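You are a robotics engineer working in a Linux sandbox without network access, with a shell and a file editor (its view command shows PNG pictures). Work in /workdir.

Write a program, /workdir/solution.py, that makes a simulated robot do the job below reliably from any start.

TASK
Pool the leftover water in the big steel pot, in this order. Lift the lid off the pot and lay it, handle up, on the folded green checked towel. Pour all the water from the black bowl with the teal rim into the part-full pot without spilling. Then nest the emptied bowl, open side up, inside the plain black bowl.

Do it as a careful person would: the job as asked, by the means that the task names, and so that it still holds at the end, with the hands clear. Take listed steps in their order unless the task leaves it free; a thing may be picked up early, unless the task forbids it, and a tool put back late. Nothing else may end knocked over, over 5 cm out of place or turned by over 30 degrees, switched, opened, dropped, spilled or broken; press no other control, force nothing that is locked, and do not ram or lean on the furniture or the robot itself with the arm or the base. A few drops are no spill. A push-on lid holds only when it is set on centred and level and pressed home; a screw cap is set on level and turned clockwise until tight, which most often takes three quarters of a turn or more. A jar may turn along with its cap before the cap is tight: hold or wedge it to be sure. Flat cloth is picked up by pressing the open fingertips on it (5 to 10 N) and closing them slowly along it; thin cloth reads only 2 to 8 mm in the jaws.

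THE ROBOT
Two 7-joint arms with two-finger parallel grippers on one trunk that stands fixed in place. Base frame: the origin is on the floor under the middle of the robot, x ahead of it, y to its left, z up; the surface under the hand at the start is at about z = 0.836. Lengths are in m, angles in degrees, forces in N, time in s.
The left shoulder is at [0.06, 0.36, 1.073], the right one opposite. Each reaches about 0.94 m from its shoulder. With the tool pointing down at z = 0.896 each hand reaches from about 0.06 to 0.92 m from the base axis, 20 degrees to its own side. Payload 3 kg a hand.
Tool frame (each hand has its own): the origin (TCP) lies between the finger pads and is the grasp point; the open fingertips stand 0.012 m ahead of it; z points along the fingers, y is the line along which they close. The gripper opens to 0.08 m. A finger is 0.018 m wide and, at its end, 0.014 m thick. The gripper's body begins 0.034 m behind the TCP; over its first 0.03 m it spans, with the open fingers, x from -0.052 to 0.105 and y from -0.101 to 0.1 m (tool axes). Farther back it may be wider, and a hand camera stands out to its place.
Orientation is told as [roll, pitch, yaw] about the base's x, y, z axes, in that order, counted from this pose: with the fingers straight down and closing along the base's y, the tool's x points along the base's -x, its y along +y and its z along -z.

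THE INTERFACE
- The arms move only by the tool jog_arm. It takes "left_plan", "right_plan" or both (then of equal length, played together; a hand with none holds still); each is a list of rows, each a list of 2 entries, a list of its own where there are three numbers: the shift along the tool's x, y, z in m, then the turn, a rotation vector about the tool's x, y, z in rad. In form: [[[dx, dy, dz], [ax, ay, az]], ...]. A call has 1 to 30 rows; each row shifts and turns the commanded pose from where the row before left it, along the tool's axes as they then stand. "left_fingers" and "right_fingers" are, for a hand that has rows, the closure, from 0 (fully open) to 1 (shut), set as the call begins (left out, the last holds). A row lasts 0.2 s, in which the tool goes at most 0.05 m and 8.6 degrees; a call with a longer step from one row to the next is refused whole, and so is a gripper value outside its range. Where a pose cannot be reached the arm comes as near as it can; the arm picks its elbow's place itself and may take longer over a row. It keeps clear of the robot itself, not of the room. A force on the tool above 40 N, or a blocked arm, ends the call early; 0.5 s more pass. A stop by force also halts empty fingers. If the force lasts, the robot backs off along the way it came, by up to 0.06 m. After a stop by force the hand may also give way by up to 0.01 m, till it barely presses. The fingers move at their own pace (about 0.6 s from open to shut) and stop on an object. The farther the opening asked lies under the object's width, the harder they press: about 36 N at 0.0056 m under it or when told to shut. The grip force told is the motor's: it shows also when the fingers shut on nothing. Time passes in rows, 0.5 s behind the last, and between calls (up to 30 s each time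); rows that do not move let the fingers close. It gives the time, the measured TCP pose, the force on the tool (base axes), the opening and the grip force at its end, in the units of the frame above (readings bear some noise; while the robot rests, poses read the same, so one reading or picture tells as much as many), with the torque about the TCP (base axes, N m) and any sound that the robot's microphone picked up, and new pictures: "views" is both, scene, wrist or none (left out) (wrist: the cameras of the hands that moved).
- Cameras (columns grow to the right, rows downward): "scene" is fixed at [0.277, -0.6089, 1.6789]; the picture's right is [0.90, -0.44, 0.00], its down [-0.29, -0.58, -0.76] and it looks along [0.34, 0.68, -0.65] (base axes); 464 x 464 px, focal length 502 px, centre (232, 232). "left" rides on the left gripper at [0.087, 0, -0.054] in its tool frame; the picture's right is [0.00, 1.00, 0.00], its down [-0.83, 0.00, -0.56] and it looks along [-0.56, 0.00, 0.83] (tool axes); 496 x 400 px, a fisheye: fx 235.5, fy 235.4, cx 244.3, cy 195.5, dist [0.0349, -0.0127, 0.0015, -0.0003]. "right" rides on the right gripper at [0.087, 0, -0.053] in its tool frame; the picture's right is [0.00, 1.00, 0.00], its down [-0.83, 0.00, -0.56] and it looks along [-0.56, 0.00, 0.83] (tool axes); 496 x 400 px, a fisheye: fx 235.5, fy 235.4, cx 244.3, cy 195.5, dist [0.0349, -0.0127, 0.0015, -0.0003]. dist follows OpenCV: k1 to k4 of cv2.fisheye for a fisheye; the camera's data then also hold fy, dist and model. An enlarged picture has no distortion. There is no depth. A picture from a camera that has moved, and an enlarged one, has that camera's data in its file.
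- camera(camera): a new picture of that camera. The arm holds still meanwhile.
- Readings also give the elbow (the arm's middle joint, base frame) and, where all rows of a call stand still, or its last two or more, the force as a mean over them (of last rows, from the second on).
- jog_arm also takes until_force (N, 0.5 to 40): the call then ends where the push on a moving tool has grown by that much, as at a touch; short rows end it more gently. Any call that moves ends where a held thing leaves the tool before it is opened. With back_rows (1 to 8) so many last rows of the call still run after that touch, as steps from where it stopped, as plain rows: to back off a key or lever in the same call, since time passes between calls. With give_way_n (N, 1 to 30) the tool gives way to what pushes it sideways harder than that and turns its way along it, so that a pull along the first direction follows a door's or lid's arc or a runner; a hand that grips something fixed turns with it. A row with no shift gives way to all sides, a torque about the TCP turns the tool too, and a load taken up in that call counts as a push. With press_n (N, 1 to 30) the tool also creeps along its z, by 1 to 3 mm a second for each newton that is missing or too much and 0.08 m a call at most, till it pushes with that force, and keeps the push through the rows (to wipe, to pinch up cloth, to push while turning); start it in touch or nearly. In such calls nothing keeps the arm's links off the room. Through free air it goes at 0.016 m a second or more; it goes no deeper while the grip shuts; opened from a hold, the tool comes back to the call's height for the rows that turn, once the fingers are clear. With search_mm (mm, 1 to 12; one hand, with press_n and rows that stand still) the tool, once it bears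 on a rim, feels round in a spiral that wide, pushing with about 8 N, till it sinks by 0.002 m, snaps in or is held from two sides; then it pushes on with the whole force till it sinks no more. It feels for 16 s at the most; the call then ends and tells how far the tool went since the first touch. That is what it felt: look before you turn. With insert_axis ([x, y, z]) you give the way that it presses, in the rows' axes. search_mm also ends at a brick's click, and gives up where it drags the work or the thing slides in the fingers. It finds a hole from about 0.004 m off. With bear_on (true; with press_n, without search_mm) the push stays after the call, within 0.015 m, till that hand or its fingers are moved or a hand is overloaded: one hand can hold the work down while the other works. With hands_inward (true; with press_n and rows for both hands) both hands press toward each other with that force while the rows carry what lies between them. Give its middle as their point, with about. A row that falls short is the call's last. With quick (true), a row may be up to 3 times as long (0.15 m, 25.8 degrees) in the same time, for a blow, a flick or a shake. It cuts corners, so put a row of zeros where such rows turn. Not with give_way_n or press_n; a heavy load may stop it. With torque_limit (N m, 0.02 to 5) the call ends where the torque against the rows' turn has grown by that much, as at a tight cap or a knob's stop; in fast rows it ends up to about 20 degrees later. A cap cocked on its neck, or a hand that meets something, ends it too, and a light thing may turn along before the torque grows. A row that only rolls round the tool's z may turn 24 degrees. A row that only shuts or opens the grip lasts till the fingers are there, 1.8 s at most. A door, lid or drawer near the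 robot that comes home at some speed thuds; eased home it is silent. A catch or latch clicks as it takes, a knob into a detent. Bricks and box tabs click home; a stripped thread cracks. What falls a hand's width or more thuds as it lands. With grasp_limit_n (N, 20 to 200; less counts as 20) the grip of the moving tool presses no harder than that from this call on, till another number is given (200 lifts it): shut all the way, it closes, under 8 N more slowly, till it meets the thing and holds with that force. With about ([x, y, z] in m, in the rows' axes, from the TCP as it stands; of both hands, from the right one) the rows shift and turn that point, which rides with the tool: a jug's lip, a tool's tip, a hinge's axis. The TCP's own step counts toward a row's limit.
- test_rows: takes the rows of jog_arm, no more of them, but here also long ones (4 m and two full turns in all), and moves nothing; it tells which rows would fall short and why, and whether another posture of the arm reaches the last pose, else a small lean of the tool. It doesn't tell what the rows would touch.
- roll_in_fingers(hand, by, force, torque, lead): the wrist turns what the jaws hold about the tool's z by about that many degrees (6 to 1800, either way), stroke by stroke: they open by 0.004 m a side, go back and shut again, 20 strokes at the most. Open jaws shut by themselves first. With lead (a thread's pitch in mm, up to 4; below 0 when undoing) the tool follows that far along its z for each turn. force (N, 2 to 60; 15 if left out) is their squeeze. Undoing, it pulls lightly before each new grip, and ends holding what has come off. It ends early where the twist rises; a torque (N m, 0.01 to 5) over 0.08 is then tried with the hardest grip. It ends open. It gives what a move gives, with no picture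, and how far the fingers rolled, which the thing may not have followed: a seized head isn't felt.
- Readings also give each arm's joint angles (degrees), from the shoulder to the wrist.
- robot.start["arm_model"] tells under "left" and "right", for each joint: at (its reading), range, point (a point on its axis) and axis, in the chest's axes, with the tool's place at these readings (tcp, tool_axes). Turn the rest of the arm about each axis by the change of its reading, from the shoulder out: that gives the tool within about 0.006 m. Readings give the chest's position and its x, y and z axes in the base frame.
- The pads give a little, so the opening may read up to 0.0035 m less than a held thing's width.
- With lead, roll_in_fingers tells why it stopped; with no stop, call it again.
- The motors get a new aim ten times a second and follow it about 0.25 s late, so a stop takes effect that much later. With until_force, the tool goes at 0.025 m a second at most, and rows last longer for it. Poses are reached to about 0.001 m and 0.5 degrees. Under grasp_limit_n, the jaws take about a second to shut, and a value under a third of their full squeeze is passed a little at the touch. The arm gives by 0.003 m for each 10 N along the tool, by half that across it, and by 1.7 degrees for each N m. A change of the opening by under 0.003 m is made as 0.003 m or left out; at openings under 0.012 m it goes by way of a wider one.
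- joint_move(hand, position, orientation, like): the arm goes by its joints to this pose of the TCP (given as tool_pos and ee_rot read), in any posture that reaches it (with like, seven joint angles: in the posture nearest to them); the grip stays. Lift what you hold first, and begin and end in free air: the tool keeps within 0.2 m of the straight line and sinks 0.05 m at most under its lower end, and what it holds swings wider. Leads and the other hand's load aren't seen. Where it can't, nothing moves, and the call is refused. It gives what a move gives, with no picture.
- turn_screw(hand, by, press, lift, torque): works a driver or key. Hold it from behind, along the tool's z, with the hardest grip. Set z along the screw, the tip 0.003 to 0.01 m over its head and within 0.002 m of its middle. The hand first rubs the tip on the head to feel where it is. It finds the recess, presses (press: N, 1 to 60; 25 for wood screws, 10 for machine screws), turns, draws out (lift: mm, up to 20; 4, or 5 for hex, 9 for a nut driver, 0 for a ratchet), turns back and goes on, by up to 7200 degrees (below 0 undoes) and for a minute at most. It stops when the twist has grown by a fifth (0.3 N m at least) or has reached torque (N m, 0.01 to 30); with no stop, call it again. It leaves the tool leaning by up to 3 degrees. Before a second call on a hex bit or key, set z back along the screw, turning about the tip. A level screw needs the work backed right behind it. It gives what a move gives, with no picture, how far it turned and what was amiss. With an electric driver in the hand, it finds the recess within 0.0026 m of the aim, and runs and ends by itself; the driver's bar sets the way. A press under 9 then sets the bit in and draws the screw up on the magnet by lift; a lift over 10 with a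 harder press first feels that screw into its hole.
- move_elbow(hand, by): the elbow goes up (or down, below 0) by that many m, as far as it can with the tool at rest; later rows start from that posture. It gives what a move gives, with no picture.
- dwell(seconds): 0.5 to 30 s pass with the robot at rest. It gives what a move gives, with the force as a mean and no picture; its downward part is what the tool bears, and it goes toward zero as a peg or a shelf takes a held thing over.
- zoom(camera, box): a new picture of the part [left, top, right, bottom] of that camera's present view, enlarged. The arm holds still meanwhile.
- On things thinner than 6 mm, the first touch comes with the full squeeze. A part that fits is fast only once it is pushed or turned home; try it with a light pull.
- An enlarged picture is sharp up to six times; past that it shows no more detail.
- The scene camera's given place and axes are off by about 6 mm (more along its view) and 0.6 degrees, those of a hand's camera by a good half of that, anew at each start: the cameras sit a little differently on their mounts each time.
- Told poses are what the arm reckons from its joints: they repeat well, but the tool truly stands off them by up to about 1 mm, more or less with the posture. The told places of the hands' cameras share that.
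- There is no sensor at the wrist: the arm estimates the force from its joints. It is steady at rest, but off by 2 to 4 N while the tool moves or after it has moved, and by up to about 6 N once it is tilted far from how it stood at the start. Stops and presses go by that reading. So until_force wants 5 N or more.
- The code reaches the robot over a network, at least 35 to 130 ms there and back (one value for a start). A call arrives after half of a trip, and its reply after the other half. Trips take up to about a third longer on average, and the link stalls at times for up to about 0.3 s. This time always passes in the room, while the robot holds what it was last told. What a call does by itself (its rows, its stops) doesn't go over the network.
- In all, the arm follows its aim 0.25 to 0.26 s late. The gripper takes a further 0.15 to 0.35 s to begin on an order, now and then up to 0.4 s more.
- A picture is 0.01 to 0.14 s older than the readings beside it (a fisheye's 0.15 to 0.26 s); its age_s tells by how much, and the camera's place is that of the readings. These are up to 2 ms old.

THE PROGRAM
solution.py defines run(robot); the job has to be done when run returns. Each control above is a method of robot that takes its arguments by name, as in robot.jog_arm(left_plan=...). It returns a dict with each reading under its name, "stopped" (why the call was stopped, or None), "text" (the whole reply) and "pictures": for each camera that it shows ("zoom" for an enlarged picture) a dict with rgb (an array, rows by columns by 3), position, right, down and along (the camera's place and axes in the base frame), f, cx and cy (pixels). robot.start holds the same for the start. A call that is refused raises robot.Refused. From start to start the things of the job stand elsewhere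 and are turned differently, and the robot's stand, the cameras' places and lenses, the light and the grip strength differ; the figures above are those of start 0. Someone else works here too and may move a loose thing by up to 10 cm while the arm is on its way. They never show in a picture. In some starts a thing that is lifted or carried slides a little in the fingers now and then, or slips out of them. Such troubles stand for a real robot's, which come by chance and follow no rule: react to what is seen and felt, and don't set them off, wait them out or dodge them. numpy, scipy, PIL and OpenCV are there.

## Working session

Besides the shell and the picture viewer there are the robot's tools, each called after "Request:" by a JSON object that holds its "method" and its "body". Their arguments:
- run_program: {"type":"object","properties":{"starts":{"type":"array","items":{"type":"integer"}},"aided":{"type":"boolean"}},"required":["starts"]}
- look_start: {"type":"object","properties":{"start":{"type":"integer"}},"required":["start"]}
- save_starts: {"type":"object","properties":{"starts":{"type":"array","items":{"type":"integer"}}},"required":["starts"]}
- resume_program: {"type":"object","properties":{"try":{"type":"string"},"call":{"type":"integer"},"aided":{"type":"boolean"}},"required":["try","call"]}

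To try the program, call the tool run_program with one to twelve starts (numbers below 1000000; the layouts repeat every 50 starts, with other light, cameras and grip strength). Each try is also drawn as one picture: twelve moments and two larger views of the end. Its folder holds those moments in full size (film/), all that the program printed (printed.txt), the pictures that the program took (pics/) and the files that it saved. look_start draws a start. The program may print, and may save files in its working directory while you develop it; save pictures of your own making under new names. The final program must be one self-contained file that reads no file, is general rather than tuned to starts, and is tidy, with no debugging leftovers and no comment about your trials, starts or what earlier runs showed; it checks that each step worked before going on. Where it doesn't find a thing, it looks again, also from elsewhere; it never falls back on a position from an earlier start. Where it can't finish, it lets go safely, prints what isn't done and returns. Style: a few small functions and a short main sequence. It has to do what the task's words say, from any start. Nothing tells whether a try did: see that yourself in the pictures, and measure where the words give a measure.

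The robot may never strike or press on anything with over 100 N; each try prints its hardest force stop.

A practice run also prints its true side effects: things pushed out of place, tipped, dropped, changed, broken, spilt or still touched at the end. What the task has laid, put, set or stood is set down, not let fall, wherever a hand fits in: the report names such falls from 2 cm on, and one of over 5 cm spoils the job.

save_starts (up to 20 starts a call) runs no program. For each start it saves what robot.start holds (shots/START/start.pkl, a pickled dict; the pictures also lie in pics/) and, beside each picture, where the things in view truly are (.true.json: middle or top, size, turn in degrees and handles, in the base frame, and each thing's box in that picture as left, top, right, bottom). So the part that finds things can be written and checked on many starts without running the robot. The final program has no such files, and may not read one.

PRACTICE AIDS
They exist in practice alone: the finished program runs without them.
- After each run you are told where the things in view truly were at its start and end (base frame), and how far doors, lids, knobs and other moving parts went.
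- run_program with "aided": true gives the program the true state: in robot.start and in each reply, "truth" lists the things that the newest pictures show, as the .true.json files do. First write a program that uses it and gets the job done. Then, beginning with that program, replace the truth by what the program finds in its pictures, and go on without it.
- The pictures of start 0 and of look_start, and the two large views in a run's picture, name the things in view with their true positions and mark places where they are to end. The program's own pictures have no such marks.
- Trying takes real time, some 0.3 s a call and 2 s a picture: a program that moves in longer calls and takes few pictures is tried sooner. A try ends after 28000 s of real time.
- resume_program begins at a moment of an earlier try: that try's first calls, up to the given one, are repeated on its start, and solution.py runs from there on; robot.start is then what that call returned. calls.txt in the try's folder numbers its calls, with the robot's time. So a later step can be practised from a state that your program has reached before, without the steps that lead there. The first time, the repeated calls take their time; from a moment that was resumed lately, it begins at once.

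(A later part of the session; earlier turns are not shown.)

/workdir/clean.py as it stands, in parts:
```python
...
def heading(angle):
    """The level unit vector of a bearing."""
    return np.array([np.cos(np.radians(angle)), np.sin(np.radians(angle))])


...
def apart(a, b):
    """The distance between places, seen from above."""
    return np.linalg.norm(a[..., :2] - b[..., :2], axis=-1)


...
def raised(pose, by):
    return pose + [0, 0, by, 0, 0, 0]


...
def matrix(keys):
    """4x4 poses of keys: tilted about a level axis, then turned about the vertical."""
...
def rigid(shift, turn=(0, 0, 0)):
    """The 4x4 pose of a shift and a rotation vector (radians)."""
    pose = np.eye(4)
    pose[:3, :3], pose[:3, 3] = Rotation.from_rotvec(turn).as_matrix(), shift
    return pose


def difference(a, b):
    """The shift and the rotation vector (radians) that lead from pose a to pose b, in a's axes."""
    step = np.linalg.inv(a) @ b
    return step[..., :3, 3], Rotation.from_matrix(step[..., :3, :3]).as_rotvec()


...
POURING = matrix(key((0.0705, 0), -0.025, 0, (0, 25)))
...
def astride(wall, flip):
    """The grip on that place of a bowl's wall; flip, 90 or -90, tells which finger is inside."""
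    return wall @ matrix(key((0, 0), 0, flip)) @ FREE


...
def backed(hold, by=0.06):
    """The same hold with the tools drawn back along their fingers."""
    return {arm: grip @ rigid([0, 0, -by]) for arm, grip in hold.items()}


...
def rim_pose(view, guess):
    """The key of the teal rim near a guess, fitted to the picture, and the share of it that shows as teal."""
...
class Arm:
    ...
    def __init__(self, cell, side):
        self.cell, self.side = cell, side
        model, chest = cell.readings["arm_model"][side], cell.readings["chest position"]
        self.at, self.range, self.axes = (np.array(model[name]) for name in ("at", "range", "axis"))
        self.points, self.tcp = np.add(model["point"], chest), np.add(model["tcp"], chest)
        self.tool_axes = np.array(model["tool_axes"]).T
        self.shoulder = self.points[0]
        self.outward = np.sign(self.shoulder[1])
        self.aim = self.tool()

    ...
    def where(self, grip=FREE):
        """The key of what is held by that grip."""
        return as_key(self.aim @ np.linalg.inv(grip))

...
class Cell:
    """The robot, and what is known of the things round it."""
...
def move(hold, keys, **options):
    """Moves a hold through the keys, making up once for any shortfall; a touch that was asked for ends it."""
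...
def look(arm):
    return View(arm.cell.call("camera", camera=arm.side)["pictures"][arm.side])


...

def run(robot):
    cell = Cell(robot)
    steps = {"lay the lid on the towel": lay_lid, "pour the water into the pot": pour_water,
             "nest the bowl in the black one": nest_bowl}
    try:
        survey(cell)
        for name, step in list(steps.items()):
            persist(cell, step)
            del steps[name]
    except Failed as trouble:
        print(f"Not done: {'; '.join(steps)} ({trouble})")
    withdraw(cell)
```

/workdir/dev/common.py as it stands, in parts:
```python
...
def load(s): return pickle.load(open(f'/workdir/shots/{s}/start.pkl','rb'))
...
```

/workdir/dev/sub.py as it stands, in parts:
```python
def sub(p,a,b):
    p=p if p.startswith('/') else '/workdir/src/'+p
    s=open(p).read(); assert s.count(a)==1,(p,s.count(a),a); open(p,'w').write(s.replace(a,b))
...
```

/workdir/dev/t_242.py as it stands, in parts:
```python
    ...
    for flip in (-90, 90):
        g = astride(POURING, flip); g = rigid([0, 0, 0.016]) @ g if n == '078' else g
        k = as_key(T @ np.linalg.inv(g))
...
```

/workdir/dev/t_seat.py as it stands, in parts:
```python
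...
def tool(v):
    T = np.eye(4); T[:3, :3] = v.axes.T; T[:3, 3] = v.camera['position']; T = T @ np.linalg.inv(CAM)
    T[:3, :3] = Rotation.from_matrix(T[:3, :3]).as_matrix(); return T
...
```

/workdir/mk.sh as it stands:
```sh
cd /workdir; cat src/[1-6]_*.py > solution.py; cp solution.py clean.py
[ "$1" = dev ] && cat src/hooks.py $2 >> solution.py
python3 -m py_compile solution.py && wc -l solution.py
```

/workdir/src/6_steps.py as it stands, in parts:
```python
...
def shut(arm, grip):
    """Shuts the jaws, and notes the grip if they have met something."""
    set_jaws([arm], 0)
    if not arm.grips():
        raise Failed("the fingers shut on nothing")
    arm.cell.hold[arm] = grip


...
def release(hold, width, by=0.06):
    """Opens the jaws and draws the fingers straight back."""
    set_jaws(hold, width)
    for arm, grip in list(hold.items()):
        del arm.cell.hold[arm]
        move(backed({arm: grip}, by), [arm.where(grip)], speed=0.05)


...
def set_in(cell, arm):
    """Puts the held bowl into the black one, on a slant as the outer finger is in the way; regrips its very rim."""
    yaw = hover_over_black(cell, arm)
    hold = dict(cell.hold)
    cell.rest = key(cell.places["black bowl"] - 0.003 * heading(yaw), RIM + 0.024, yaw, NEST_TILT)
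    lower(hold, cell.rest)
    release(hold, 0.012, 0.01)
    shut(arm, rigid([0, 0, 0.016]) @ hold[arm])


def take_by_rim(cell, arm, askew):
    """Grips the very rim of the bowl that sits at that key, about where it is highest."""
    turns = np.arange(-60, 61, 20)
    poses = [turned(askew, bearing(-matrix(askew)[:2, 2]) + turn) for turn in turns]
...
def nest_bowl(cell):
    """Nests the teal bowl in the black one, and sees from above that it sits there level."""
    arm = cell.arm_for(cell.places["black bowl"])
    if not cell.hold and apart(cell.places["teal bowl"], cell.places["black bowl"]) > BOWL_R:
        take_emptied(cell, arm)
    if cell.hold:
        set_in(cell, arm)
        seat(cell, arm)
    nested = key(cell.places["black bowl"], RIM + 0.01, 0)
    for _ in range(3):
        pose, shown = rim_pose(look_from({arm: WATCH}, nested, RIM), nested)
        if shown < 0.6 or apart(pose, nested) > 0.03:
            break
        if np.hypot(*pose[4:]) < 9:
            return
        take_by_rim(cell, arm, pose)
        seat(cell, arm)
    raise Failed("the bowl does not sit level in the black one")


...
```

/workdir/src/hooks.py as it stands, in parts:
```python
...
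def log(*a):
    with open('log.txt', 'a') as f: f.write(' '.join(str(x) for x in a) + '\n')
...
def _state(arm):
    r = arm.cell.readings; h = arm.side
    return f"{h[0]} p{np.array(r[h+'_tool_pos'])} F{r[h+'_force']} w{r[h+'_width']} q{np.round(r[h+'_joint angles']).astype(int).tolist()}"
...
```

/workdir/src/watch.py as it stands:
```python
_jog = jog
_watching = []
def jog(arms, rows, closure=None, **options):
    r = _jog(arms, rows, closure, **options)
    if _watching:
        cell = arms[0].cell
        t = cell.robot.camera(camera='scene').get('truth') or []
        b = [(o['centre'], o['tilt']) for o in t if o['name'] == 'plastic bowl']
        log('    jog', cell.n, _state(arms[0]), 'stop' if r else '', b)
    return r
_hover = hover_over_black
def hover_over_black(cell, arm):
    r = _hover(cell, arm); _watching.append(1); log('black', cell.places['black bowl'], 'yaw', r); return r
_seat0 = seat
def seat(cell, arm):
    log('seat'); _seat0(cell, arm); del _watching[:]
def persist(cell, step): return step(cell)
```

```bash
cd /workdir; python3 - <<'EOF'
import pickle, numpy as np, json
s = pickle.load(open('shots/242/start.pkl','rb'))
def conv(o):
    if isinstance(o, dict): return {k: conv(v) for k, v in o.items()}
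    return np.array(o).tolist()
src = 'MODEL = ' + repr(conv(s['arm_model'])) + '''
def run(robot):
    robot.start.setdefault('arm_model', MODEL)
    start = dict(robot.start)
    log(sorted(start))
    cell = Cell.__new__(Cell)
    r = robot.dwell(seconds=0.5); robot.start.update(r); robot.start.setdefault('arm_model', MODEL)
    cell = Cell(robot); arm = cell.arms[0]; cell.n = 0
    cell.places = {'black bowl': np.array([0.330, 0.298]), 'pot': np.array([0.562, -0.118]), 'lid': np.array([0.567, 0.218])}
    cell.wall = (heading(0), 0.815)
    for flip in (-90, 90):
        g = rigid([0, 0, 0.016]) @ astride(POURING, flip)
        if np.hypot(*arm.where(g)[4:]) < 28: cell.hold = {arm: g}
    _watching.append(1)
    log('state', _state(arm), [(o['centre'], o['tilt']) for o in robot.camera(camera='scene')['truth'] if o['name'] == 'plastic bowl'])
    nest_from_seat(cell, arm)
def nest_from_seat(cell, arm):
    seat(cell, arm)
'''
open('src/r242.py','w').write(src)
EOF
bash mk.sh dev "src/watch.py src/r242.py"
```

```text
1191 solution.py
```

Request:
{"method": "resume_program", "body": {"try": "050_start242", "call": 59, "aided": true}}

```text
start 242: the program ran to its end; ended at 175 s after 13 calls; force stops 0; side effects: none; picture: runs/053_start242/film.png
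truly, at the start (base frame, m): pot lid middle [0.562, -0.118, 1.026], turned -130.0 degrees; folded tea towel middle [0.571, 0.219, 0.844], turned 158.0 degrees; plastic bowl middle [0.32, 0.08, 0.869], turned -90.0 degrees; stock pot middle [0.562, -0.118, 0.942], turned -82.0 degrees; black bowl top [0.333, 0.3, 0.84], turned -137.0 degrees
truly, at the end (base frame, m): pot lid middle [0.567, 0.218, 0.87], turned -15.0 degrees; plastic bowl middle [0.377, 0.319, 0.877], turned -66.0 degrees; stock pot middle [0.562, -0.118, 0.942], turned -82.0 degrees; black bowl top [0.377, 0.319, 0.84], turned -133.0 degrees; plastic bowl middle [0.377, 0.319, 0.869], turned -133.0 degrees
```

```bash
cd /workdir; cut -c1-260 runs/053_start242/log.txt | tail -12; ls runs/053_start242/pics
```

```text
['arm_model', 'chest axes', 'chest position', 'clock', "left joints allow a turn about the tool's z of", 'left_ee_rot', 'left_elbow', 'left_force', 'left_grip_force', 'left_joint angles', 'left_mean force', 'left_moment', 'left_tool_pos', 'left_width', 'pictur
state l p[0.396 0.335 0.925] F[-0.4, 0.2, 0.3] w0.0027 q[0, -11, 0, 153, 12, 58, -68] [([0.335, 0.297, 0.915], 1), ([0.328, 0.295, 0.869], 0)]
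seat
  rim [ 0.333  0.299  0.948 30.292 -0.045  2.198] 0.72 off [-2. -1. 18.  0. -1.  5.] teal [0.335, 0.297, 0.915] t1 black [0.328, 0.295, 0.869] t0
    jog 2 l p[0.394 0.335 0.909] F[1.4, 0.4, 3.5] w0.0027 q[0, -10, 0, 156, 12, 53, -68]  [([0.333, 0.297, 0.897], 2), ([0.324, 0.293, 0.873], 7)]
    jog 3 l p[0.395 0.335 0.906] F[2.0, 1.0, 2.2] w0.0027 q[0, -10, 0, 155, 12, 52, -69] stop [([0.334, 0.297, 0.894], 1), ([0.324, 0.293, 0.875], 10)]
    jog 4 l p[0.394 0.335 0.906] F[1.9, 1.1, 2.7] w0.0116 q[0, -10, 0, 156, 12, 52, -68]  [([0.335, 0.298, 0.891], 1), ([0.324, 0.293, 0.875], 11)]
    jog 5 l p[0.411 0.345 0.962] F[0.4, -0.4, 0.5] w0.0116 q[-1, -15, -1, 150, 10, 63, -67]  [([0.377, 0.319, 0.877], 1), ([0.377, 0.319, 0.869], 1)]
    jog 6 l p[0.411 0.344 1.107] F[1.0, -1.1, 1.1] w0.0116 q[-1, -25, -1, 137, 8, 86, -63]  [([0.377, 0.319, 0.877], 0), ([0.377, 0.319, 0.869], 0)]
080_scene.json
080_scene.png
081_left.json
081_left.png
083_scene.json
083_scene.png
085_scene.json
085_scene.png
087_scene.json
087_scene.png
089_scene.json
089_scene.png
091_scene.json
091_scene.png
```

```bash
cd /workdir; cp -r src dev/src_045; cat dev/sub.py; python3 - <<'EOF'
p='/workdir/src/6_steps.py'; s=open(p).read()
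old='''    release(hold, 0.012, 0.01)
    shut(arm, rigid([0, 0, 0.016]) @ hold[arm])
'''
new='''    release(hold, 0.012, 0.01)
    resting = rim_pose(look(arm), raised(cell.rest, -0.006))[0]
    grip = np.linalg.inv(matrix(resting)) @ arm.tool()
    hold = backed({arm: grip}, max(-grip[2, 3] - 0.006, 0))     # a deeper grip would tip the black bowl
    move(hold, [resting], speed=0.03)
    shut(arm, hold[arm])
'''
assert old in s; s=s.replace(old,new)
old='apart(pose, nested) > 0.03:'; assert old in s; s=s.replace(old,'apart(pose, nested) > 0.05:')
open(p,'w').write(s)
p='/workdir/src/r242.py'; s=open(p).read()
s=s.replace("g = rigid([0, 0, 0.016]) @ astride(POURING, flip)","g = astride(POURING, flip)")
s=s.replace('''def nest_from_seat(cell, arm):
    seat(cell, arm)''','''def nest_from_seat(cell, arm):
    global hover_over_black, lower
    yaw = arm.where(cell.hold[arm])[3]
    hover_over_black = lambda cell, arm: yaw
    lower = lambda *a: None
    nest_bowl(cell)''')
open(p,'w').write(s)
EOF
bash mk.sh dev "src/watch.py src/r242.py"
```

```text
def sub(p,a,b):
    p=p if p.startswith('/') else '/workdir/src/'+p
    s=open(p).read(); assert s.count(a)==1,(p,s.count(a),a); open(p,'w').write(s.replace(a,b))
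def cut(p,a,b,new):
    p=p if p.startswith('/') else '/workdir/src/'+p
    s=open(p).read(); i=s.index(a); j=s.index(b,i) if b else len(s); open(p,'w').write(s[:i]+new+s[j:])
1199 solution.py
```

Request:
{"method": "resume_program", "body": {"try": "050_start242", "call": 56, "aided": true}}

```text
start 242: the program ran to its end; ended at 181 s after 24 calls; force stops 0; side effects: none; picture: runs/054_start242/film.png
truly, at the start (base frame, m): pot lid middle [0.562, -0.118, 1.026], turned -130.0 degrees; folded tea towel middle [0.571, 0.219, 0.844], turned 158.0 degrees; plastic bowl middle [0.32, 0.08, 0.869], turned -90.0 degrees; stock pot middle [0.562, -0.118, 0.942], turned -82.0 degrees; black bowl top [0.333, 0.3, 0.84], turned -137.0 degrees
truly, at the end (base frame, m): pot lid middle [0.567, 0.218, 0.87], turned -15.0 degrees; plastic bowl middle [0.33, 0.297, 0.877], turned -69.0 degrees; stock pot middle [0.562, -0.118, 0.942], turned -82.0 degrees; black bowl top [0.33, 0.297, 0.84], turned -136.0 degrees; plastic bowl middle [0.33, 0.297, 0.869], turned -136.0 degrees
```

```bash
cd /workdir; cut -c1-240 runs/054_start242/log.txt | tail -20
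```

```text
['arm_model', 'chest axes', 'chest position', 'clock', "left joints allow a turn about the tool's z of", 'left_ee_rot', 'left_elbow', 'left_force', 'left_grip_force', 'left_joint angles', 'left_moment', 'left_tool_pos', 'left_width', 'pictu
state l p[0.394 0.334 0.917] F[2.2, 0.4, 2.5] w0.0043 q[0, -10, 0, 154, 13, 56, -69] [([0.337, 0.298, 0.901], 11), ([0.332, 0.299, 0.87], 2)]
    jog 1 l p[0.393 0.334 0.916] F[1.8, 1.2, 4.7] w0.0122 q[0, -10, 0, 154, 13, 56, -69]  [([0.338, 0.299, 0.896], 11), ([0.332, 0.299, 0.87], 2)]
    jog 2 l p[0.396 0.336 0.925] F[0.4, 0.6, 0.0] w0.0124 q[0, -11, 0, 153, 12, 58, -68]  [([0.341, 0.303, 0.889], 21), ([0.329, 0.297, 0.87], 2)]
release 2 l p[0.396 0.336 0.925] F[0.4, 0.6, 0.0] w0.0124 q[0, -11, 0, 153, 12, 58, -68]
  rim [  0.33    0.299   0.921  30.292  -0.518 -18.99 ] 0.58 off [  2.   2.   2.   0.  -1. -10.] teal [0.341, 0.303, 0.889] t21 black [0.329, 0.297, 0.87] t2
    jog 4 l p[0.4   0.339 0.939] F[-0.4, -0.7, 1.2] w0.0122 q[0, -12, -1, 152, 12, 61, -68]  [([0.34, 0.302, 0.886], 15), ([0.33, 0.298, 0.869], 0)]
    jog 5 l p[0.4   0.339 0.938] F[0.1, -0.7, 1.5] w0.0024 q[0, -12, -1, 152, 12, 60, -68]  [([0.331, 0.296, 0.905], 2), ([0.329, 0.298, 0.869], 0)]
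seat
  rim [ 0.33   0.298  0.94  30.292 -1.166  0.462] 0.68 off [ 0. -1. 19.  0. -1. 19.] teal [0.331, 0.296, 0.905] t2 black [0.329, 0.298, 0.869] t0
    jog 7 l p[0.4   0.338 0.927] F[0.6, 0.4, 0.6] w0.0024 q[0, -11, 0, 152, 11, 58, -67]  [([0.331, 0.296, 0.893], 1), ([0.329, 0.298, 0.869], 0)]
    jog 8 l p[0.401 0.338 0.913] F[2.6, 1.1, 2.4] w0.0024 q[0, -9, 0, 153, 11, 56, -68] stop [([0.331, 0.297, 0.88], 1), ([0.33, 0.297, 0.869], 1)]
    jog 9 l p[0.401 0.338 0.913] F[2.4, 0.9, 2.2] w0.0124 q[0, -9, 0, 153, 11, 56, -68]  [([0.33, 0.297, 0.877], 0), ([0.33, 0.297, 0.869], 0)]
    jog 10 l p[0.42  0.348 0.969] F[-0.4, 0.4, 0.3] w0.0124 q[-1, -13, -1, 147, 9, 66, -67]  [([0.33, 0.297, 0.877], 0), ([0.33, 0.297, 0.869], 0)]
    jog 11 l p[0.42  0.348 1.108] F[0.2, -0.6, 0.4] w0.0124 q[-1, -22, -2, 134, 8, 88, -64]  [([0.33, 0.297, 0.877], 0), ([0.33, 0.297, 0.869], 0)]
  rim [0.333 0.3   0.911 0.    0.849 0.214] 1.00 off [ 2.  2. -1.  0.  0.  0.] teal [0.33, 0.297, 0.877] t0 black [0.33, 0.297, 0.869] t0
DONE nest_bowl 13 clock 180.5 38s lid [0.567, 0.218, 0.87] t0 towel [0.571, 0.219, 0.844] t0 teal [0.33, 0.297, 0.877] t0 black [0.33, 0.297, 0.869] t0
```

```bash
cd /workdir/dev; python3 - <<'EOF'
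from sub import *
sub('6_steps.py','''    grip = np.linalg.inv(matrix(resting)) @ arm.tool()
    hold = backed({arm: grip}, max(-grip[2, 3] - 0.006, 0))     # a deeper grip would tip the black bowl
    move(hold, [resting], speed=0.03)
    shut(arm, hold[arm])
''','''    excess = -difference(matrix(resting), arm.tool())[0][2] - 0.006     # fingers any deeper would tip the black bowl
    move(backed(hold, max(excess, 0)), [arm.where(hold[arm])], speed=0.03)
    shut(arm, rigid([0, 0, 0.018]) @ hold[arm])
''')
EOF
cd ..; sed -i '/^def persist/d' src/watch.py; bash mk.sh dev "src/watch.py"; awk 'length > 120' clean.py
```

```text
1175 solution.py
```

Request:
{"method": "run_program", "body": {"starts": [242,207,217,219,232,210,233,237,211,222,248,226], "aided": true}}

```text
start 242: the program ran to its end; ended at 192 s after 83 calls; force stops 0; side effects: none; picture: runs/055_start242/film.png
truly, at the start (base frame, m): pot lid middle [0.562, -0.118, 1.026], turned -130.0 degrees; folded tea towel middle [0.571, 0.219, 0.844], turned 158.0 degrees; plastic bowl middle [0.32, 0.08, 0.869], turned -90.0 degrees; stock pot middle [0.562, -0.118, 0.942], turned -82.0 degrees; black bowl top [0.333, 0.3, 0.84], turned -137.0 degrees
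truly, at the end (base frame, m): pot lid middle [0.568, 0.217, 0.87], turned -15.0 degrees; plastic bowl middle [0.331, 0.303, 0.877], turned -116.0 degrees; stock pot middle [0.562, -0.118, 0.942], turned -82.0 degrees; black bowl top [0.331, 0.303, 0.84], turned -138.0 degrees

start 207: the program ran to its end; ended at 205 s after 84 calls; force stops 0; side effects: none; picture: runs/055_start207/film.png
truly, at the start (base frame, m): pot lid middle [0.562, -0.068, 1.026], turned -130.0 degrees; folded tea towel middle [0.598, 0.41, 0.844], turned 173.0 degrees; plastic bowl middle [0.287, 0.017, 0.869], turned 116.0 degrees; stock pot middle [0.562, -0.068, 0.942], turned -82.0 degrees; black bowl top [0.29, 0.384, 0.84], turned 58.0 degrees
truly, at the end (base frame, m): pot lid middle [0.612, 0.42, 0.87], turned 0.0 degrees; folded tea towel middle [0.598, 0.41, 0.844], turned 173.0 degrees; plastic bowl middle [0.288, 0.383, 0.881], turned 71.0 degrees; stock pot middle [0.562, -0.068, 0.942], turned -82.0 degrees; black bowl top [0.288, 0.383, 0.84], turned 58.0 degrees; plastic bowl middle [0.288, 0.383, 0.869], turned 58.0 degrees

start 217: the program ran to its end; ended at 196 s after 84 calls; force stops 0; side effects: none; picture: runs/055_start217/film.png
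truly, at the start (base frame, m): pot lid middle [0.612, -0.118, 1.026], turned -130.0 degrees; folded tea towel middle [0.615, 0.312, 0.844], turned -64.0 degrees; plastic bowl middle [0.357, -0.065, 0.869], turned -82.0 degrees; stock pot middle [0.612, -0.118, 0.942], turned -82.0 degrees; black bowl top [0.33, 0.467, 0.84], turned 108.0 degrees
truly, at the end (base frame, m): pot lid middle [0.619, 0.312, 0.87], turned -15.0 degrees; plastic bowl middle [0.329, 0.46, 0.878], turned -101.0 degrees; stock pot middle [0.612, -0.118, 0.942], turned -82.0 degrees; black bowl top [0.328, 0.459, 0.84], turned 102.0 degrees; plastic bowl middle [0.328, 0.459, 0.869], turned 102.0 degrees

start 219: the program ran to its end; ended at 199 s after 84 calls; force stops 0; side effects: none; picture: runs/055_start219/film.png
truly, at the start (base frame, m): pot lid middle [0.562, -0.168, 1.026], turned -130.0 degrees; folded tea towel middle [0.599, 0.137, 0.844], turned 103.0 degrees; plastic bowl middle [0.299, 0.134, 0.869], turned 4.0 degrees; stock pot middle [0.562, -0.168, 0.942], turned -82.0 degrees; black bowl top [0.444, 0.402, 0.84], turned -111.0 degrees; plastic bowl middle [0.444, 0.402, 0.869], turned -111.0 degrees
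truly, at the end (base frame, m): pot lid middle [0.595, 0.139, 0.87], turned 0.0 degrees; plastic bowl middle [0.447, 0.399, 0.881], turned 57.0 degrees; stock pot middle [0.562, -0.168, 0.942], turned -82.0 degrees; black bowl top [0.447, 0.399, 0.84], turned -111.0 degrees; plastic bowl middle [0.447, 0.399, 0.869], turned -111.0 degrees

start 232: the program ran to its end; ended at 201 s after 85 calls; force stops 0; side effects: none; picture: runs/055_start232/film.png
truly, at the start (base frame, m): pot lid middle [0.562, -0.118, 1.026], turned -130.0 degrees; folded tea towel middle [0.682, 0.438, 0.844], turned -94.0 degrees; plastic bowl middle [0.439, 0.282, 0.869], turned 119.0 degrees; stock pot middle [0.562, -0.118, 0.942], turned -82.0 degrees; black bowl top [0.427, 0.492, 0.84], turned -90.0 degrees
truly, at the end (base frame, m): pot lid middle [0.671, 0.44, 0.87], turned 0.0 degrees; plastic bowl middle [0.429, 0.491, 0.878], turned -131.0 degrees; stock pot middle [0.562, -0.118, 0.942], turned -82.0 degrees; black bowl top [0.429, 0.49, 0.84], turned -86.0 degrees; plastic bowl middle [0.429, 0.49, 0.869], turned -86.0 degrees

start 210: the program ran to its end; ended at 201 s after 84 calls; force stops 0; side effects: none; picture: runs/055_start210/film.png
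truly, at the start (base frame, m): pot lid middle [0.562, -0.068, 1.026], turned -130.0 degrees; folded tea towel middle [0.703, 0.346, 0.844], turned 31.0 degrees; plastic bowl middle [0.344, 0.255, 0.869], turned 7.0 degrees; stock pot middle [0.562, -0.068, 0.942], turned -82.0 degrees; black bowl top [0.404, 0.527, 0.84], turned -36.0 degrees; plastic bowl middle [0.404, 0.527, 0.869], turned -36.0 degrees
truly, at the end (base frame, m): pot lid middle [0.664, 0.34, 0.87], turned 0.0 degrees; folded tea towel middle [0.703, 0.346, 0.844], turned 31.0 degrees; plastic bowl middle [0.408, 0.525, 0.882], turned 89.0 degrees; stock pot middle [0.562, -0.068, 0.942], turned -82.0 degrees; black bowl top [0.41, 0.524, 0.84], turned -36.0 degrees; plastic bowl middle [0.41, 0.524, 0.869], turned -36.0 degrees

start 233: the program ran to its end; ended at 206 s after 85 calls; force stops 0; side effects: none; picture: runs/055_start233/film.png
truly, at the start (base frame, m): pot lid middle [0.612, -0.168, 1.026], turned -130.0 degrees; folded tea towel middle [0.642, 0.419, 0.844], turned -111.0 degrees; plastic bowl middle [0.337, -0.16, 0.869], turned 163.0 degrees; stock pot middle [0.612, -0.168, 0.942], turned -82.0 degrees; black bowl top [0.401, 0.32, 0.84], turned -112.0 degrees
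truly, at the end (base frame, m): pot lid middle [0.659, 0.419, 0.87], turned 45.0 degrees; folded tea towel middle [0.644, 0.418, 0.844], turned -111.0 degrees; plastic bowl middle [0.403, 0.314, 0.877], turned 161.0 degrees; stock pot middle [0.612, -0.168, 0.942], turned -82.0 degrees; black bowl top [0.403, 0.313, 0.84], turned -109.0 degrees; plastic bowl middle [0.403, 0.313, 0.869], turned -109.0 degrees

start 237: the program ran to its end; ended at 203 s after 83 calls; force stops 0; side effects: none; picture: runs/055_start237/film.png
truly, at the start (base frame, m): pot lid middle [0.562, -0.118, 1.026], turned -130.0 degrees; folded tea towel middle [0.64, 0.288, 0.844], turned 93.0 degrees; plastic bowl middle [0.295, 0.134, 0.869], turned -166.0 degrees; stock pot middle [0.562, -0.118, 0.942], turned -82.0 degrees; black bowl top [0.417, 0.46, 0.84], turned 163.0 degrees
truly, at the end (base frame, m): pot lid middle [0.64, 0.285, 0.87], turned -15.0 degrees; plastic bowl middle [0.419, 0.456, 0.882], turned -95.0 degrees; stock pot middle [0.562, -0.118, 0.942], turned -82.0 degrees; black bowl top [0.418, 0.454, 0.84], turned 163.0 degrees; plastic bowl middle [0.418, 0.454, 0.869], turned 163.0 degrees

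start 211: the program ran to its end; ended at 192 s after 82 calls; force stops 0; side effects: none; picture: runs/055_start211/film.png
truly, at the start (base frame, m): pot lid middle [0.597, -0.269, 1.026], turned -175.0 degrees; folded tea towel middle [0.878, 0.016, 0.844], turned 64.0 degrees; plastic bowl middle [0.499, -0.015, 0.869], turned 136.0 degrees; stock pot middle [0.597, -0.269, 0.942], turned -127.0 degrees; black bowl top [0.725, 0.244, 0.84], turned -52.0 degrees
truly, at the end (base frame, m): pot lid middle [0.859, 0.038, 0.87], turned 176.0 degrees; plastic bowl middle [0.727, 0.24, 0.879], turned -118.0 degrees; stock pot middle [0.597, -0.269, 0.942], turned -127.0 degrees; black bowl top [0.728, 0.238, 0.84], turned -50.0 degrees

start 222: the program ran to its end; ended at 205 s after 83 calls; force stops 0; side effects: none; picture: runs/055_start222/film.png
truly, at the start (base frame, m): pot lid middle [0.562, -0.218, 1.026], turned -130.0 degrees; folded tea towel middle [0.525, 0.184, 0.844], turned -22.0 degrees; plastic bowl middle [0.287, 0.068, 0.869], turned -99.0 degrees; stock pot middle [0.562, -0.218, 0.942], turned -82.0 degrees; black bowl top [0.324, 0.285, 0.84], turned 91.0 degrees
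truly, at the end (base frame, m): pot lid middle [0.524, 0.179, 0.87], turned -120.0 degrees; plastic bowl middle [0.32, 0.281, 0.878], turned -65.0 degrees; stock pot middle [0.562, -0.218, 0.942], turned -82.0 degrees; black bowl top [0.319, 0.281, 0.84], turned 93.0 degrees; rag bag middle [0.62, 0.72, 0.962], turned -70.0 degrees

start 248: the program ran to its end; ended at 261 s after 108 calls; force stops 0; side effects: none; picture: runs/055_start248/film.png
truly, at the start (base frame, m): pot lid middle [0.612, -0.168, 1.026], turned -130.0 degrees; folded tea towel middle [0.655, 0.253, 0.844], turned -110.0 degrees; plastic bowl middle [0.37, 0.03, 0.869], turned -90.0 degrees; stock pot middle [0.612, -0.168, 0.942], turned -82.0 degrees; black bowl top [0.404, 0.492, 0.84], turned 64.0 degrees
truly, at the end (base frame, m): pot lid middle [0.649, 0.249, 0.87], turned -45.0 degrees; plastic bowl middle [0.406, 0.489, 0.881], turned 5.0 degrees; stock pot middle [0.612, -0.168, 0.942], turned -82.0 degrees; black bowl top [0.407, 0.488, 0.84], turned 66.0 degrees; plastic bowl middle [0.407, 0.488, 0.869], turned 66.0 degrees
Setback: what was held has left the fingers

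start 226: the program ran to its end; ended at 196 s after 83 calls; force stops 0; side effects: none; picture: runs/055_start226/film.png
truly, at the start (base frame, m): pot lid middle [0.562, -0.118, 1.026], turned -130.0 degrees; folded tea towel middle [0.461, 0.315, 0.844], turned 123.0 degrees; plastic bowl middle [0.32, 0.08, 0.869], turned -90.0 degrees; stock pot middle [0.562, -0.118, 0.942], turned -82.0 degrees; black bowl top [0.321, 0.531, 0.84], turned 175.0 degrees
truly, at the end (base frame, m): pot lid middle [0.45, 0.314, 0.87], turned -15.0 degrees; plastic bowl middle [0.322, 0.527, 0.878], turned -27.0 degrees; stock pot middle [0.562, -0.118, 0.942], turned -82.0 degrees; black bowl top [0.321, 0.526, 0.84], turned 176.0 degrees; plastic bowl middle [0.321, 0.526, 0.869], turned 176.0 degrees
```

```bash
cd /workdir; for d in $(ls -d runs/055_start* | sort -V); do echo "== $d"; awk '/^release/{r=NR} {l[NR]=$0} /^seat/{for(i=NR-3;i<NR;i++) print l[i]; getline; print; getline; getline; print; getline; getline; print}' $d/log.txt | sed -E 's/ q\[[^]]*\]//' | cut -c1-190; done; echo; grep -E "FAILED|!" runs/055_start248/log.txt | cut -c1-200
```

```text
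== runs/055_start207
  rim [ 0.293  0.39   0.926 15.     1.816 -6.776] 0.89 off [2. 1. 6. 0. 1. 2.] teal [0.293, 0.385, 0.885] t7 black [0.288, 0.383, 0.869] t0
    jog 61 l p[0.363 0.402 0.927] F[-0.2, -1.1, 0.1] w0.0117  [([0.293, 0.385, 0.885], 7), ([0.288, 0.383, 0.869], 0)]
    jog 62 l p[0.363 0.402 0.927] F[0.2, -1.2, 0.5] w0.0027  [([0.29, 0.384, 0.885], 7), ([0.285, 0.382, 0.869], 0)]
  rim [ 0.29   0.389  0.925 14.984  1.769 -6.719] 0.85 off [-6. -2.  1.  0.  1.  2.] teal [0.29, 0.384, 0.885] t7 black [0.285, 0.382, 0.869] t0
    jog 65 l p[0.366 0.402 0.914] F[1.9, -1.2, 1.8] w0.0027 stop [([0.288, 0.383, 0.881], 1), ([0.288, 0.383, 0.869], 0)]
    jog 67 l p[0.383 0.409 0.971] F[-1.3, -0.9, 1.5] w0.0117  [([0.288, 0.383, 0.881], 0), ([0.288, 0.383, 0.869], 0)]
== runs/055_start210
  rim [  0.403   0.521   0.922 120.     -3.107  -7.179] 0.91 off [-5.  2.  3.  0. -4.  1.] teal [0.405, 0.53, 0.885] t9 black [0.406, 0.524, 0.869] t0
    jog 61 l p[0.376 0.594 0.926] F[-0.4, 0.5, -1.8] w0.0122  [([0.405, 0.53, 0.885], 9), ([0.406, 0.524, 0.869], 0)]
    jog 62 l p[0.376 0.594 0.926] F[-0.3, -0.8, -2.2] w0.0034  [([0.41, 0.527, 0.888], 7), ([0.409, 0.522, 0.869], 0)]
  rim [  0.408   0.518   0.925 119.917  -2.307  -5.366] 0.92 off [ 3. -6.  1.  0. -3.  3.] teal [0.41, 0.527, 0.888] t6 black [0.409, 0.522, 0.869] t0
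    jog 65 l p[0.373 0.597 0.913] F[-2.0, 1.0, -0.5] w0.0034 stop [([0.408, 0.526, 0.883], 1), ([0.409, 0.525, 0.869], 1)]
    jog 67 l p[0.365 0.616 0.97 ] F[-1.0, -0.1, -2.5] w0.0126  [([0.408, 0.525, 0.882], 2), ([0.41, 0.524, 0.869], 0)]
== runs/055_start211
  rim [  0.724   0.244   0.911 120.      3.799  -9.855] 0.94 off [-4.  1. -9.  0.  3. -1.] teal [0.72, 0.245, 0.885] t11 black [0.726, 0.242, 0.87] t2
    jog 59 l p[0.686 0.302 0.925] F[1.7, 2.5, -1.6] w0.0122  [([0.72, 0.245, 0.885], 11), ([0.726, 0.242, 0.87], 2)]
    jog 60 l p[0.686 0.302 0.925] F[1.3, 1.7, -0.9] w0.0029  [([0.723, 0.24, 0.887], 9), ([0.729, 0.237, 0.869], 0)]
  rim [  0.726   0.241   0.913 120.093   3.822  -7.555] 0.93 off [ 1. -6.  0.  0.  3.  1.] teal [0.723, 0.24, 0.887] t9 black [0.729, 0.237, 0.869] t0
    jog 63 l p[0.684 0.308 0.913] F[-1.8, 2.8, 4.9] w0.0029  [([0.725, 0.242, 0.885], 1), ([0.728, 0.239, 0.869], 1)]
    jog 65 l p[0.671 0.323 0.968] F[-1.8, 1.6, 1.8] w0.0118  [([0.727, 0.24, 0.879], 3), ([0.728, 0.238, 0.869], 0)]
== runs/055_start217
  rim [ 0.328  0.459  0.921 45.    -1.477 -9.675] 0.91 off [-2. -1.  1.  0. -2. -1.] teal [0.331, 0.461, 0.885] t10 black [0.325, 0.458, 0.869] t0
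    jog 61 l p[0.383 0.506 0.929] F[0.7, 2.1, -1.3] w0.0119  [([0.331, 0.461, 0.885], 10), ([0.325, 0.458, 0.869], 0)]
    jog 62 l p[0.383 0.505 0.929] F[-0.8, 0.9, -0.4] w0.0025  [([0.328, 0.457, 0.885], 10), ([0.322, 0.454, 0.869], 0)]
  rim [ 0.325  0.456  0.921 44.874 -1.465 -9.68 ] 0.89 off [-9. -8. -4.  0. -2. -1.] teal [0.328, 0.457, 0.885] t10 black [0.322, 0.454, 0.869] t0
    jog 65 l p[0.391 0.512 0.913] F[1.8, -0.1, -1.5] w0.0027 stop [([0.331, 0.46, 0.882], 0), ([0.328, 0.46, 0.869], 1)]
    jog 67 l p[0.406 0.526 0.969] F[1.4, 2.0, -0.4] w0.0128  [([0.329, 0.46, 0.878], 2), ([0.328, 0.459, 0.869], 0)]
== runs/055_start219
  rim [ 0.44   0.397  0.929 90.    -0.508 -9.226] 0.81 off [-3.  4. 10.  0. -1. -1.] teal [0.445, 0.407, 0.886] t10 black [0.444, 0.4, 0.869] t1
    jog 61 l p[0.45  0.477 0.935] F[0.4, 0.7, -0.9] w0.0122  [([0.444, 0.407, 0.886], 10), ([0.444, 0.4, 0.869], 0)]
    jog 62 l p[0.45  0.477 0.935] F[0.3, 0.5, -0.2] w0.0024  [([0.445, 0.402, 0.888], 8), ([0.444, 0.396, 0.869], 0)]
  rim [ 0.44   0.393  0.931 90.087 -0.38  -7.385] 0.77 off [-5. -9. -9.  0. -1.  1.] teal [0.445, 0.402, 0.888] t8 black [0.444, 0.396, 0.869] t0
    jog 65 l p[0.452 0.48  0.916] F[0.3, 1.2, 0.1] w0.0024 stop [([0.447, 0.399, 0.881], 1), ([0.447, 0.399, 0.869], 0)]
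    jog 67 l p[0.455 0.502 0.971] F[0.2, 0.1, 0.0] w0.0125  [([0.447, 0.399, 0.881], 1), ([0.447, 0.399, 0.869], 0)]
== runs/055_start222
  rim [  0.326   0.285   0.916  15.     -0.131 -10.906] 0.90 off [ 6.  5. -3.  0. -1. -2.] teal [0.33, 0.287, 0.884] t11 black [0.323, 0.285, 0.869] t1
    jog 60 l p[0.395 0.305 0.93 ] F[-0.7, -0.8, -2.7] w0.0121  [([0.33, 0.287, 0.884], 11), ([0.323, 0.285, 0.869], 1)]
    jog 61 l p[0.395 0.305 0.93 ] F[-1.6, -1.7, -2.3] w0.0028  [([0.325, 0.286, 0.884], 11), ([0.317, 0.284, 0.869], 0)]
  rim [  0.321   0.284   0.916  14.901  -0.112 -10.822] 0.89 off [-3.  2.  3.  0. -1. -2.] teal [0.326, 0.286, 0.884] t11 black [0.317, 0.284, 0.869] t0
    jog 64 l p[0.397 0.302 0.914] F[-0.3, -1.5, -1.5] w0.0025 stop [([0.32, 0.281, 0.878], 1), ([0.319, 0.281, 0.869], 0)]
    jog 66 l p[0.416 0.309 0.97 ] F[-0.9, -0.2, -1.5] w0.0127  [([0.32, 0.281, 0.878], 1), ([0.319, 0.281, 0.869], 0)]
== runs/055_start226
  rim [ 0.318  0.537  0.914 75.     0.634 -9.504] 0.87 off [-1.  7. -5.  0.  0. -1.] teal [0.322, 0.538, 0.884] t11 black [0.321, 0.53, 0.869] t0
    jog 60 l p[0.336 0.605 0.928] F[1.1, 0.0, -0.9] w0.0119  [([0.322, 0.538, 0.884], 11), ([0.321, 0.53, 0.869], 0)]
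    jog 61 l p[0.336 0.605 0.928] F[0.6, 0.2, -1.0] w0.0028  [([0.322, 0.534, 0.884], 11), ([0.32, 0.526, 0.869], 0)]
  rim [ 0.32   0.534  0.915 74.971  1.39  -9.384] 0.84 off [-1. -1.  2.  0.  1. -1.] teal [0.322, 0.534, 0.884] t11 black [0.32, 0.526, 0.869] t0
    jog 64 l p[0.336 0.606 0.912] F[0.8, 0.3, 1.4] w0.0028 stop [([0.323, 0.528, 0.88], 2), ([0.321, 0.526, 0.869], 1)]
    jog 66 l p[0.34  0.624 0.969] F[-0.1, 0.4, -0.9] w0.0119  [([0.322, 0.527, 0.878], 2), ([0.321, 0.526, 0.869], 0)]
== runs/055_start232
  rim [  0.418   0.492   0.925 105.      1.708  -9.104] 0.81 off [-4.  3.  6.  0.  1. -1.] teal [0.423, 0.498, 0.884] t10 black [0.428, 0.492, 0.869] t0
    jog 62 l p[0.408 0.567 0.93 ] F[1.8, -1.4, 0.4] w0.0118  [([0.423, 0.498, 0.884], 10), ([0.428, 0.492, 0.869], 0)]
    jog 63 l p[0.408 0.567 0.93 ] F[1.5, -1.5, 0.2] w0.0025  [([0.424, 0.495, 0.884], 10), ([0.427, 0.488, 0.869], 0)]
  rim [  0.419   0.488   0.925 105.069   1.723  -9.361] 0.77 off [-2. -7. -6.  0.  1. -1.] teal [0.424, 0.495, 0.884] t10 black [0.427, 0.488, 0.869] t0
    jog 66 l p[0.41  0.57  0.913] F[1.2, -0.4, 1.3] w0.0024 stop [([0.429, 0.492, 0.879], 1), ([0.429, 0.491, 0.869], 0)]
    jog 68 l p[0.404 0.589 0.969] F[1.1, -1.9, 0.7] w0.0124  [([0.429, 0.491, 0.878], 1), ([0.429, 0.49, 0.869], 0)]
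== runs/055_start233
  rim [ 0.399  0.324  0.927 60.     0.036 -9.575] 0.87 off [-1.  3.  7.  0.  0. -1.] teal [0.405, 0.321, 0.883] t10 black [0.401, 0.315, 0.869] t0
    jog 62 l p[0.439 0.382 0.931] F[-0.3, 2.1, 0.5] w0.0117  [([0.405, 0.321, 0.884], 10), ([0.401, 0.315, 0.869], 0)]
    jog 63 l p[0.439 0.382 0.932] F[-0.8, 1.4, 0.5] w0.0023  [([0.403, 0.318, 0.884], 10), ([0.399, 0.311, 0.869], 0)]
  rim [ 0.397  0.32   0.927 60.124  0.122 -9.787] 0.84 off [-7. -5. -7.  0.  0. -1.] teal [0.403, 0.318, 0.884] t10 black [0.399, 0.311, 0.869] t0
    jog 66 l p[0.443 0.385 0.913] F[-1.0, 2.0, -0.8] w0.0023 stop [([0.403, 0.314, 0.878], 1), ([0.403, 0.313, 0.869], 0)]
    jog 68 l p[0.455 0.402 0.969] F[-0.8, 0.9, -0.9] w0.0125  [([0.403, 0.314, 0.877], 0), ([0.403, 0.313, 0.869], 0)]
== runs/055_start237
  rim [ 0.418  0.457  0.917 90.    -3.572 -8.978] 0.81 off [-1.  5. -3.  0. -4.  0.] teal [0.419, 0.466, 0.886] t11 black [0.417, 0.458, 0.869] t0
    jog 60 l p[0.424 0.535 0.923] F[1.2, 1.8, -1.1] w0.0118  [([0.419, 0.466, 0.886], 11), ([0.417, 0.458, 0.869], 0)]
    jog 61 l p[0.424 0.535 0.923] F[1.9, 1.5, -0.5] w0.0039  [([0.421, 0.461, 0.893], 6), ([0.417, 0.456, 0.869], 0)]
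  rim [ 0.42   0.456  0.923 89.886 -2.612 -3.821] 0.79 off [ 0. -2. 10.  0. -3.  5.] teal [0.421, 0.461, 0.893] t6 black [0.417, 0.456, 0.869] t0
    jog 64 l p[0.423 0.534 0.913] F[2.0, 2.2, 1.1] w0.0039 stop [([0.419, 0.458, 0.887], 2), ([0.418, 0.455, 0.869], 1)]
    jog 66 l p[0.425 0.553 0.97 ] F[1.6, 1.1, -1.2] w0.012  [([0.419, 0.456, 0.882], 3), ([0.418, 0.454, 0.869], 0)]
== runs/055_start242
  rim [  0.333   0.301   0.918 -15.      3.227 -10.322] 0.85 off [ 3. -5. -1.  0.  3. -2.] teal [0.34, 0.3, 0.884] t11 black [0.332, 0.3, 0.869] t0
    jog 60 l p[0.408 0.288 0.926] F[0.8, 1.3, -0.4] w0.0119  [([0.34, 0.3, 0.884], 11), ([0.332, 0.3, 0.869], 0)]
    jog 61 l p[0.407 0.288 0.926] F[0.3, 0.4, 0.1] w0.0024  [([0.336, 0.302, 0.884], 10), ([0.328, 0.302, 0.869], 0)]
  rim [  0.329   0.303   0.918 -14.859   2.341 -10.13 ] 0.88 off [-6. -2.  1.  0.  2. -2.] teal [0.336, 0.302, 0.884] t10 black [0.328, 0.302, 0.869] t0
    jog 64 l p[0.413 0.29  0.913] F[0.8, 0.5, 1.0] w0.0024 stop [([0.335, 0.304, 0.884], 1), ([0.332, 0.304, 0.87], 2)]
    jog 66 l p[0.432 0.286 0.969] F[-1.2, 0.7, 0.8] w0.0124  [([0.331, 0.303, 0.877], 0), ([0.331, 0.303, 0.869], 0)]
== runs/055_start248
  rim [  0.403   0.492   0.915 105.     -0.534  -8.437] 0.89 off [-4.  6. -4.  0. -1.  0.] teal [0.402, 0.498, 0.886] t10 black [0.404, 0.491, 0.869] t0
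    jog 85 l p[0.38  0.562 0.926] F[0.9, -1.0, -2.0] w0.0122  [([0.402, 0.498, 0.886], 10), ([0.404, 0.491, 0.869], 0)]
    jog 86 l p[0.38  0.562 0.926] F[1.3, -1.0, -1.7] w0.0028  [([0.404, 0.493, 0.886], 10), ([0.406, 0.486, 0.869], 0)]
  rim [  0.404   0.487   0.915 105.074  -0.47   -8.309] 0.89 off [-1. -4.  2.  0. -1.  0.] teal [0.404, 0.493, 0.886] t10 black [0.406, 0.486, 0.869] t0
    jog 89 l p[0.381 0.564 0.913] F[1.0, 1.2, 2.8] w0.0028 stop [([0.405, 0.491, 0.883], 2), ([0.406, 0.488, 0.869], 1)]
    jog 91 l p[0.375 0.583 0.969] F[2.3, -1.5, 0.5] w0.0126  [([0.406, 0.489, 0.881], 2), ([0.407, 0.488, 0.869], 0)]

   ! 15 jog_arm stopped in row 7 (left hand): the held thing left the tool; the commanded pose is now the measured one []
FAILED in lay_lid what was held has left the fingers
```

```bash
cd /workdir; bash mk.sh dev "src/watch.py src/r242.py"
```

```text
1197 solution.py
```

Request:
{"method": "resume_program", "body": {"try": "050_start242", "call": 56, "aided": true}}

```text
start 242: the program ran to its end; ended at 181 s after 24 calls; force stops 0; side effects: none; picture: runs/056_start242/film.png
truly, at the start (base frame, m): pot lid middle [0.562, -0.118, 1.026], turned -130.0 degrees; folded tea towel middle [0.571, 0.219, 0.844], turned 158.0 degrees; plastic bowl middle [0.32, 0.08, 0.869], turned -90.0 degrees; stock pot middle [0.562, -0.118, 0.942], turned -82.0 degrees; black bowl top [0.333, 0.3, 0.84], turned -137.0 degrees
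truly, at the end (base frame, m): pot lid middle [0.567, 0.218, 0.87], turned -15.0 degrees; plastic bowl middle [0.332, 0.298, 0.879], turned -70.0 degrees; stock pot middle [0.562, -0.118, 0.942], turned -82.0 degrees; black bowl top [0.331, 0.298, 0.84], turned -136.0 degrees; plastic bowl middle [0.331, 0.298, 0.869], turned -136.0 degrees
```

```bash
cd /workdir; cut -c1-200 $(ls -d runs/05*_start242 | tail -1)/log.txt | tail -15; bash mk.sh; cp solution.py dev/final_057.py; diff dev/final_045.py solution.py; grep -n "open(\|truth\|log(" solution.py; python3 -m pyflakes solution.py 2>&1 | head
```

```text
    jog 1 l p[0.393 0.334 0.916] F[1.9, 1.3, 4.6] w0.0122 q[0, -10, 0, 154, 13, 56, -69]  [([0.338, 0.299, 0.896], 11), ([0.332, 0.299, 0.87], 2)]
    jog 2 l p[0.396 0.336 0.925] F[0.5, 0.6, 0.1] w0.0124 q[0, -11, 0, 153, 12, 58, -68]  [([0.341, 0.303, 0.889], 21), ([0.329, 0.297, 0.87], 2)]
release 2 l p[0.396 0.336 0.925] F[0.5, 0.6, 0.1] w0.0124 q[0, -11, 0, 153, 12, 58, -68]
  rim [  0.328   0.298   0.92   30.292  -0.85  -18.882] 0.59 off [  0.   1.   1.   0.  -1. -10.] teal [0.341, 0.303, 0.889] t21 black [0.329, 0.297, 0.87] t2
    jog 4 l p[0.401 0.338 0.939] F[0.0, -0.5, 1.2] w0.0122 q[0, -12, -1, 152, 12, 61, -68]  [([0.345, 0.306, 0.888], 21), ([0.331, 0.298, 0.869], 0)]
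    jog 5 l p[0.401 0.338 0.939] F[0.5, -0.4, 1.6] w0.0027 q[0, -12, -1, 152, 12, 60, -68]  [([0.334, 0.298, 0.914], 1), ([0.331, 0.298, 0.869], 0)]
seat
  rim [ 0.333  0.3    0.948 30.292 -0.847  1.804] 0.75 off [-8. -3.  5.  0. -2.  4.] teal [0.334, 0.298, 0.914] t1 black [0.331, 0.298, 0.869] t0
    jog 7 l p[0.398 0.336 0.922] F[1.5, 0.4, 1.7] w0.0027 q[0, -11, 0, 154, 11, 56, -67]  [([0.331, 0.296, 0.894], 1), ([0.331, 0.298, 0.869], 0)]
    jog 8 l p[0.398 0.336 0.915] F[1.6, 0.3, 1.5] w0.0027 q[0, -10, 0, 154, 11, 55, -67] stop [([0.332, 0.297, 0.887], 1), ([0.331, 0.298, 0.869], 1)]
    jog 9 l p[0.399 0.336 0.915] F[1.8, 0.4, 2.9] w0.0127 q[0, -10, 0, 154, 11, 54, -67]  [([0.333, 0.298, 0.879], 1), ([0.331, 0.298, 0.869], 1)]
    jog 10 l p[0.416 0.345 0.971] F[-0.6, 0.1, 0.6] w0.0127 q[-1, -14, -1, 148, 9, 65, -66]  [([0.332, 0.298, 0.879], 2), ([0.331, 0.298, 0.869], 0)]
    jog 11 l p[0.417 0.346 1.107] F[0.0, -0.7, 0.5] w0.0127 q[-1, -24, -1, 136, 8, 86, -63]  [([0.332, 0.298, 0.879], 2), ([0.331, 0.298, 0.869], 0)]
  rim [ 0.334  0.302  0.912  0.     1.11  -1.501] 1.00 off [ 3.  4.  1.  0.  1. -2.] teal [0.332, 0.298, 0.879] t2 black [0.331, 0.298, 0.869] t0
DONE nest_bowl 13 clock 180.7 46s lid [0.567, 0.218, 0.87] t0  teal [0.332, 0.298, 0.879] t2 black [0.331, 0.298, 0.869] t0
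1078 solution.py
997c997,1000
<     shut(arm, rigid([0, 0, 0.016]) @ hold[arm])
---
>     resting = rim_pose(look(arm), raised(cell.rest, -0.006))[0]
>     excess = -difference(matrix(resting), arm.tool())[0][2] - 0.006     # fingers any deeper would tip the black bowl
>     move(backed(hold, max(excess, 0)), [arm.where(hold[arm])], speed=0.03)
>     shut(arm, rigid([0, 0, 0.018]) @ hold[arm])
1033c1036
<         if shown < 0.6 or apart(pose, nested) > 0.03:
---
>         if shown < 0.6 or apart(pose, nested) > 0.05:
148:        colours = np.log(picture["rgb"].astype(np.float32) + 8)
python3.13: No module named pyflakes
```

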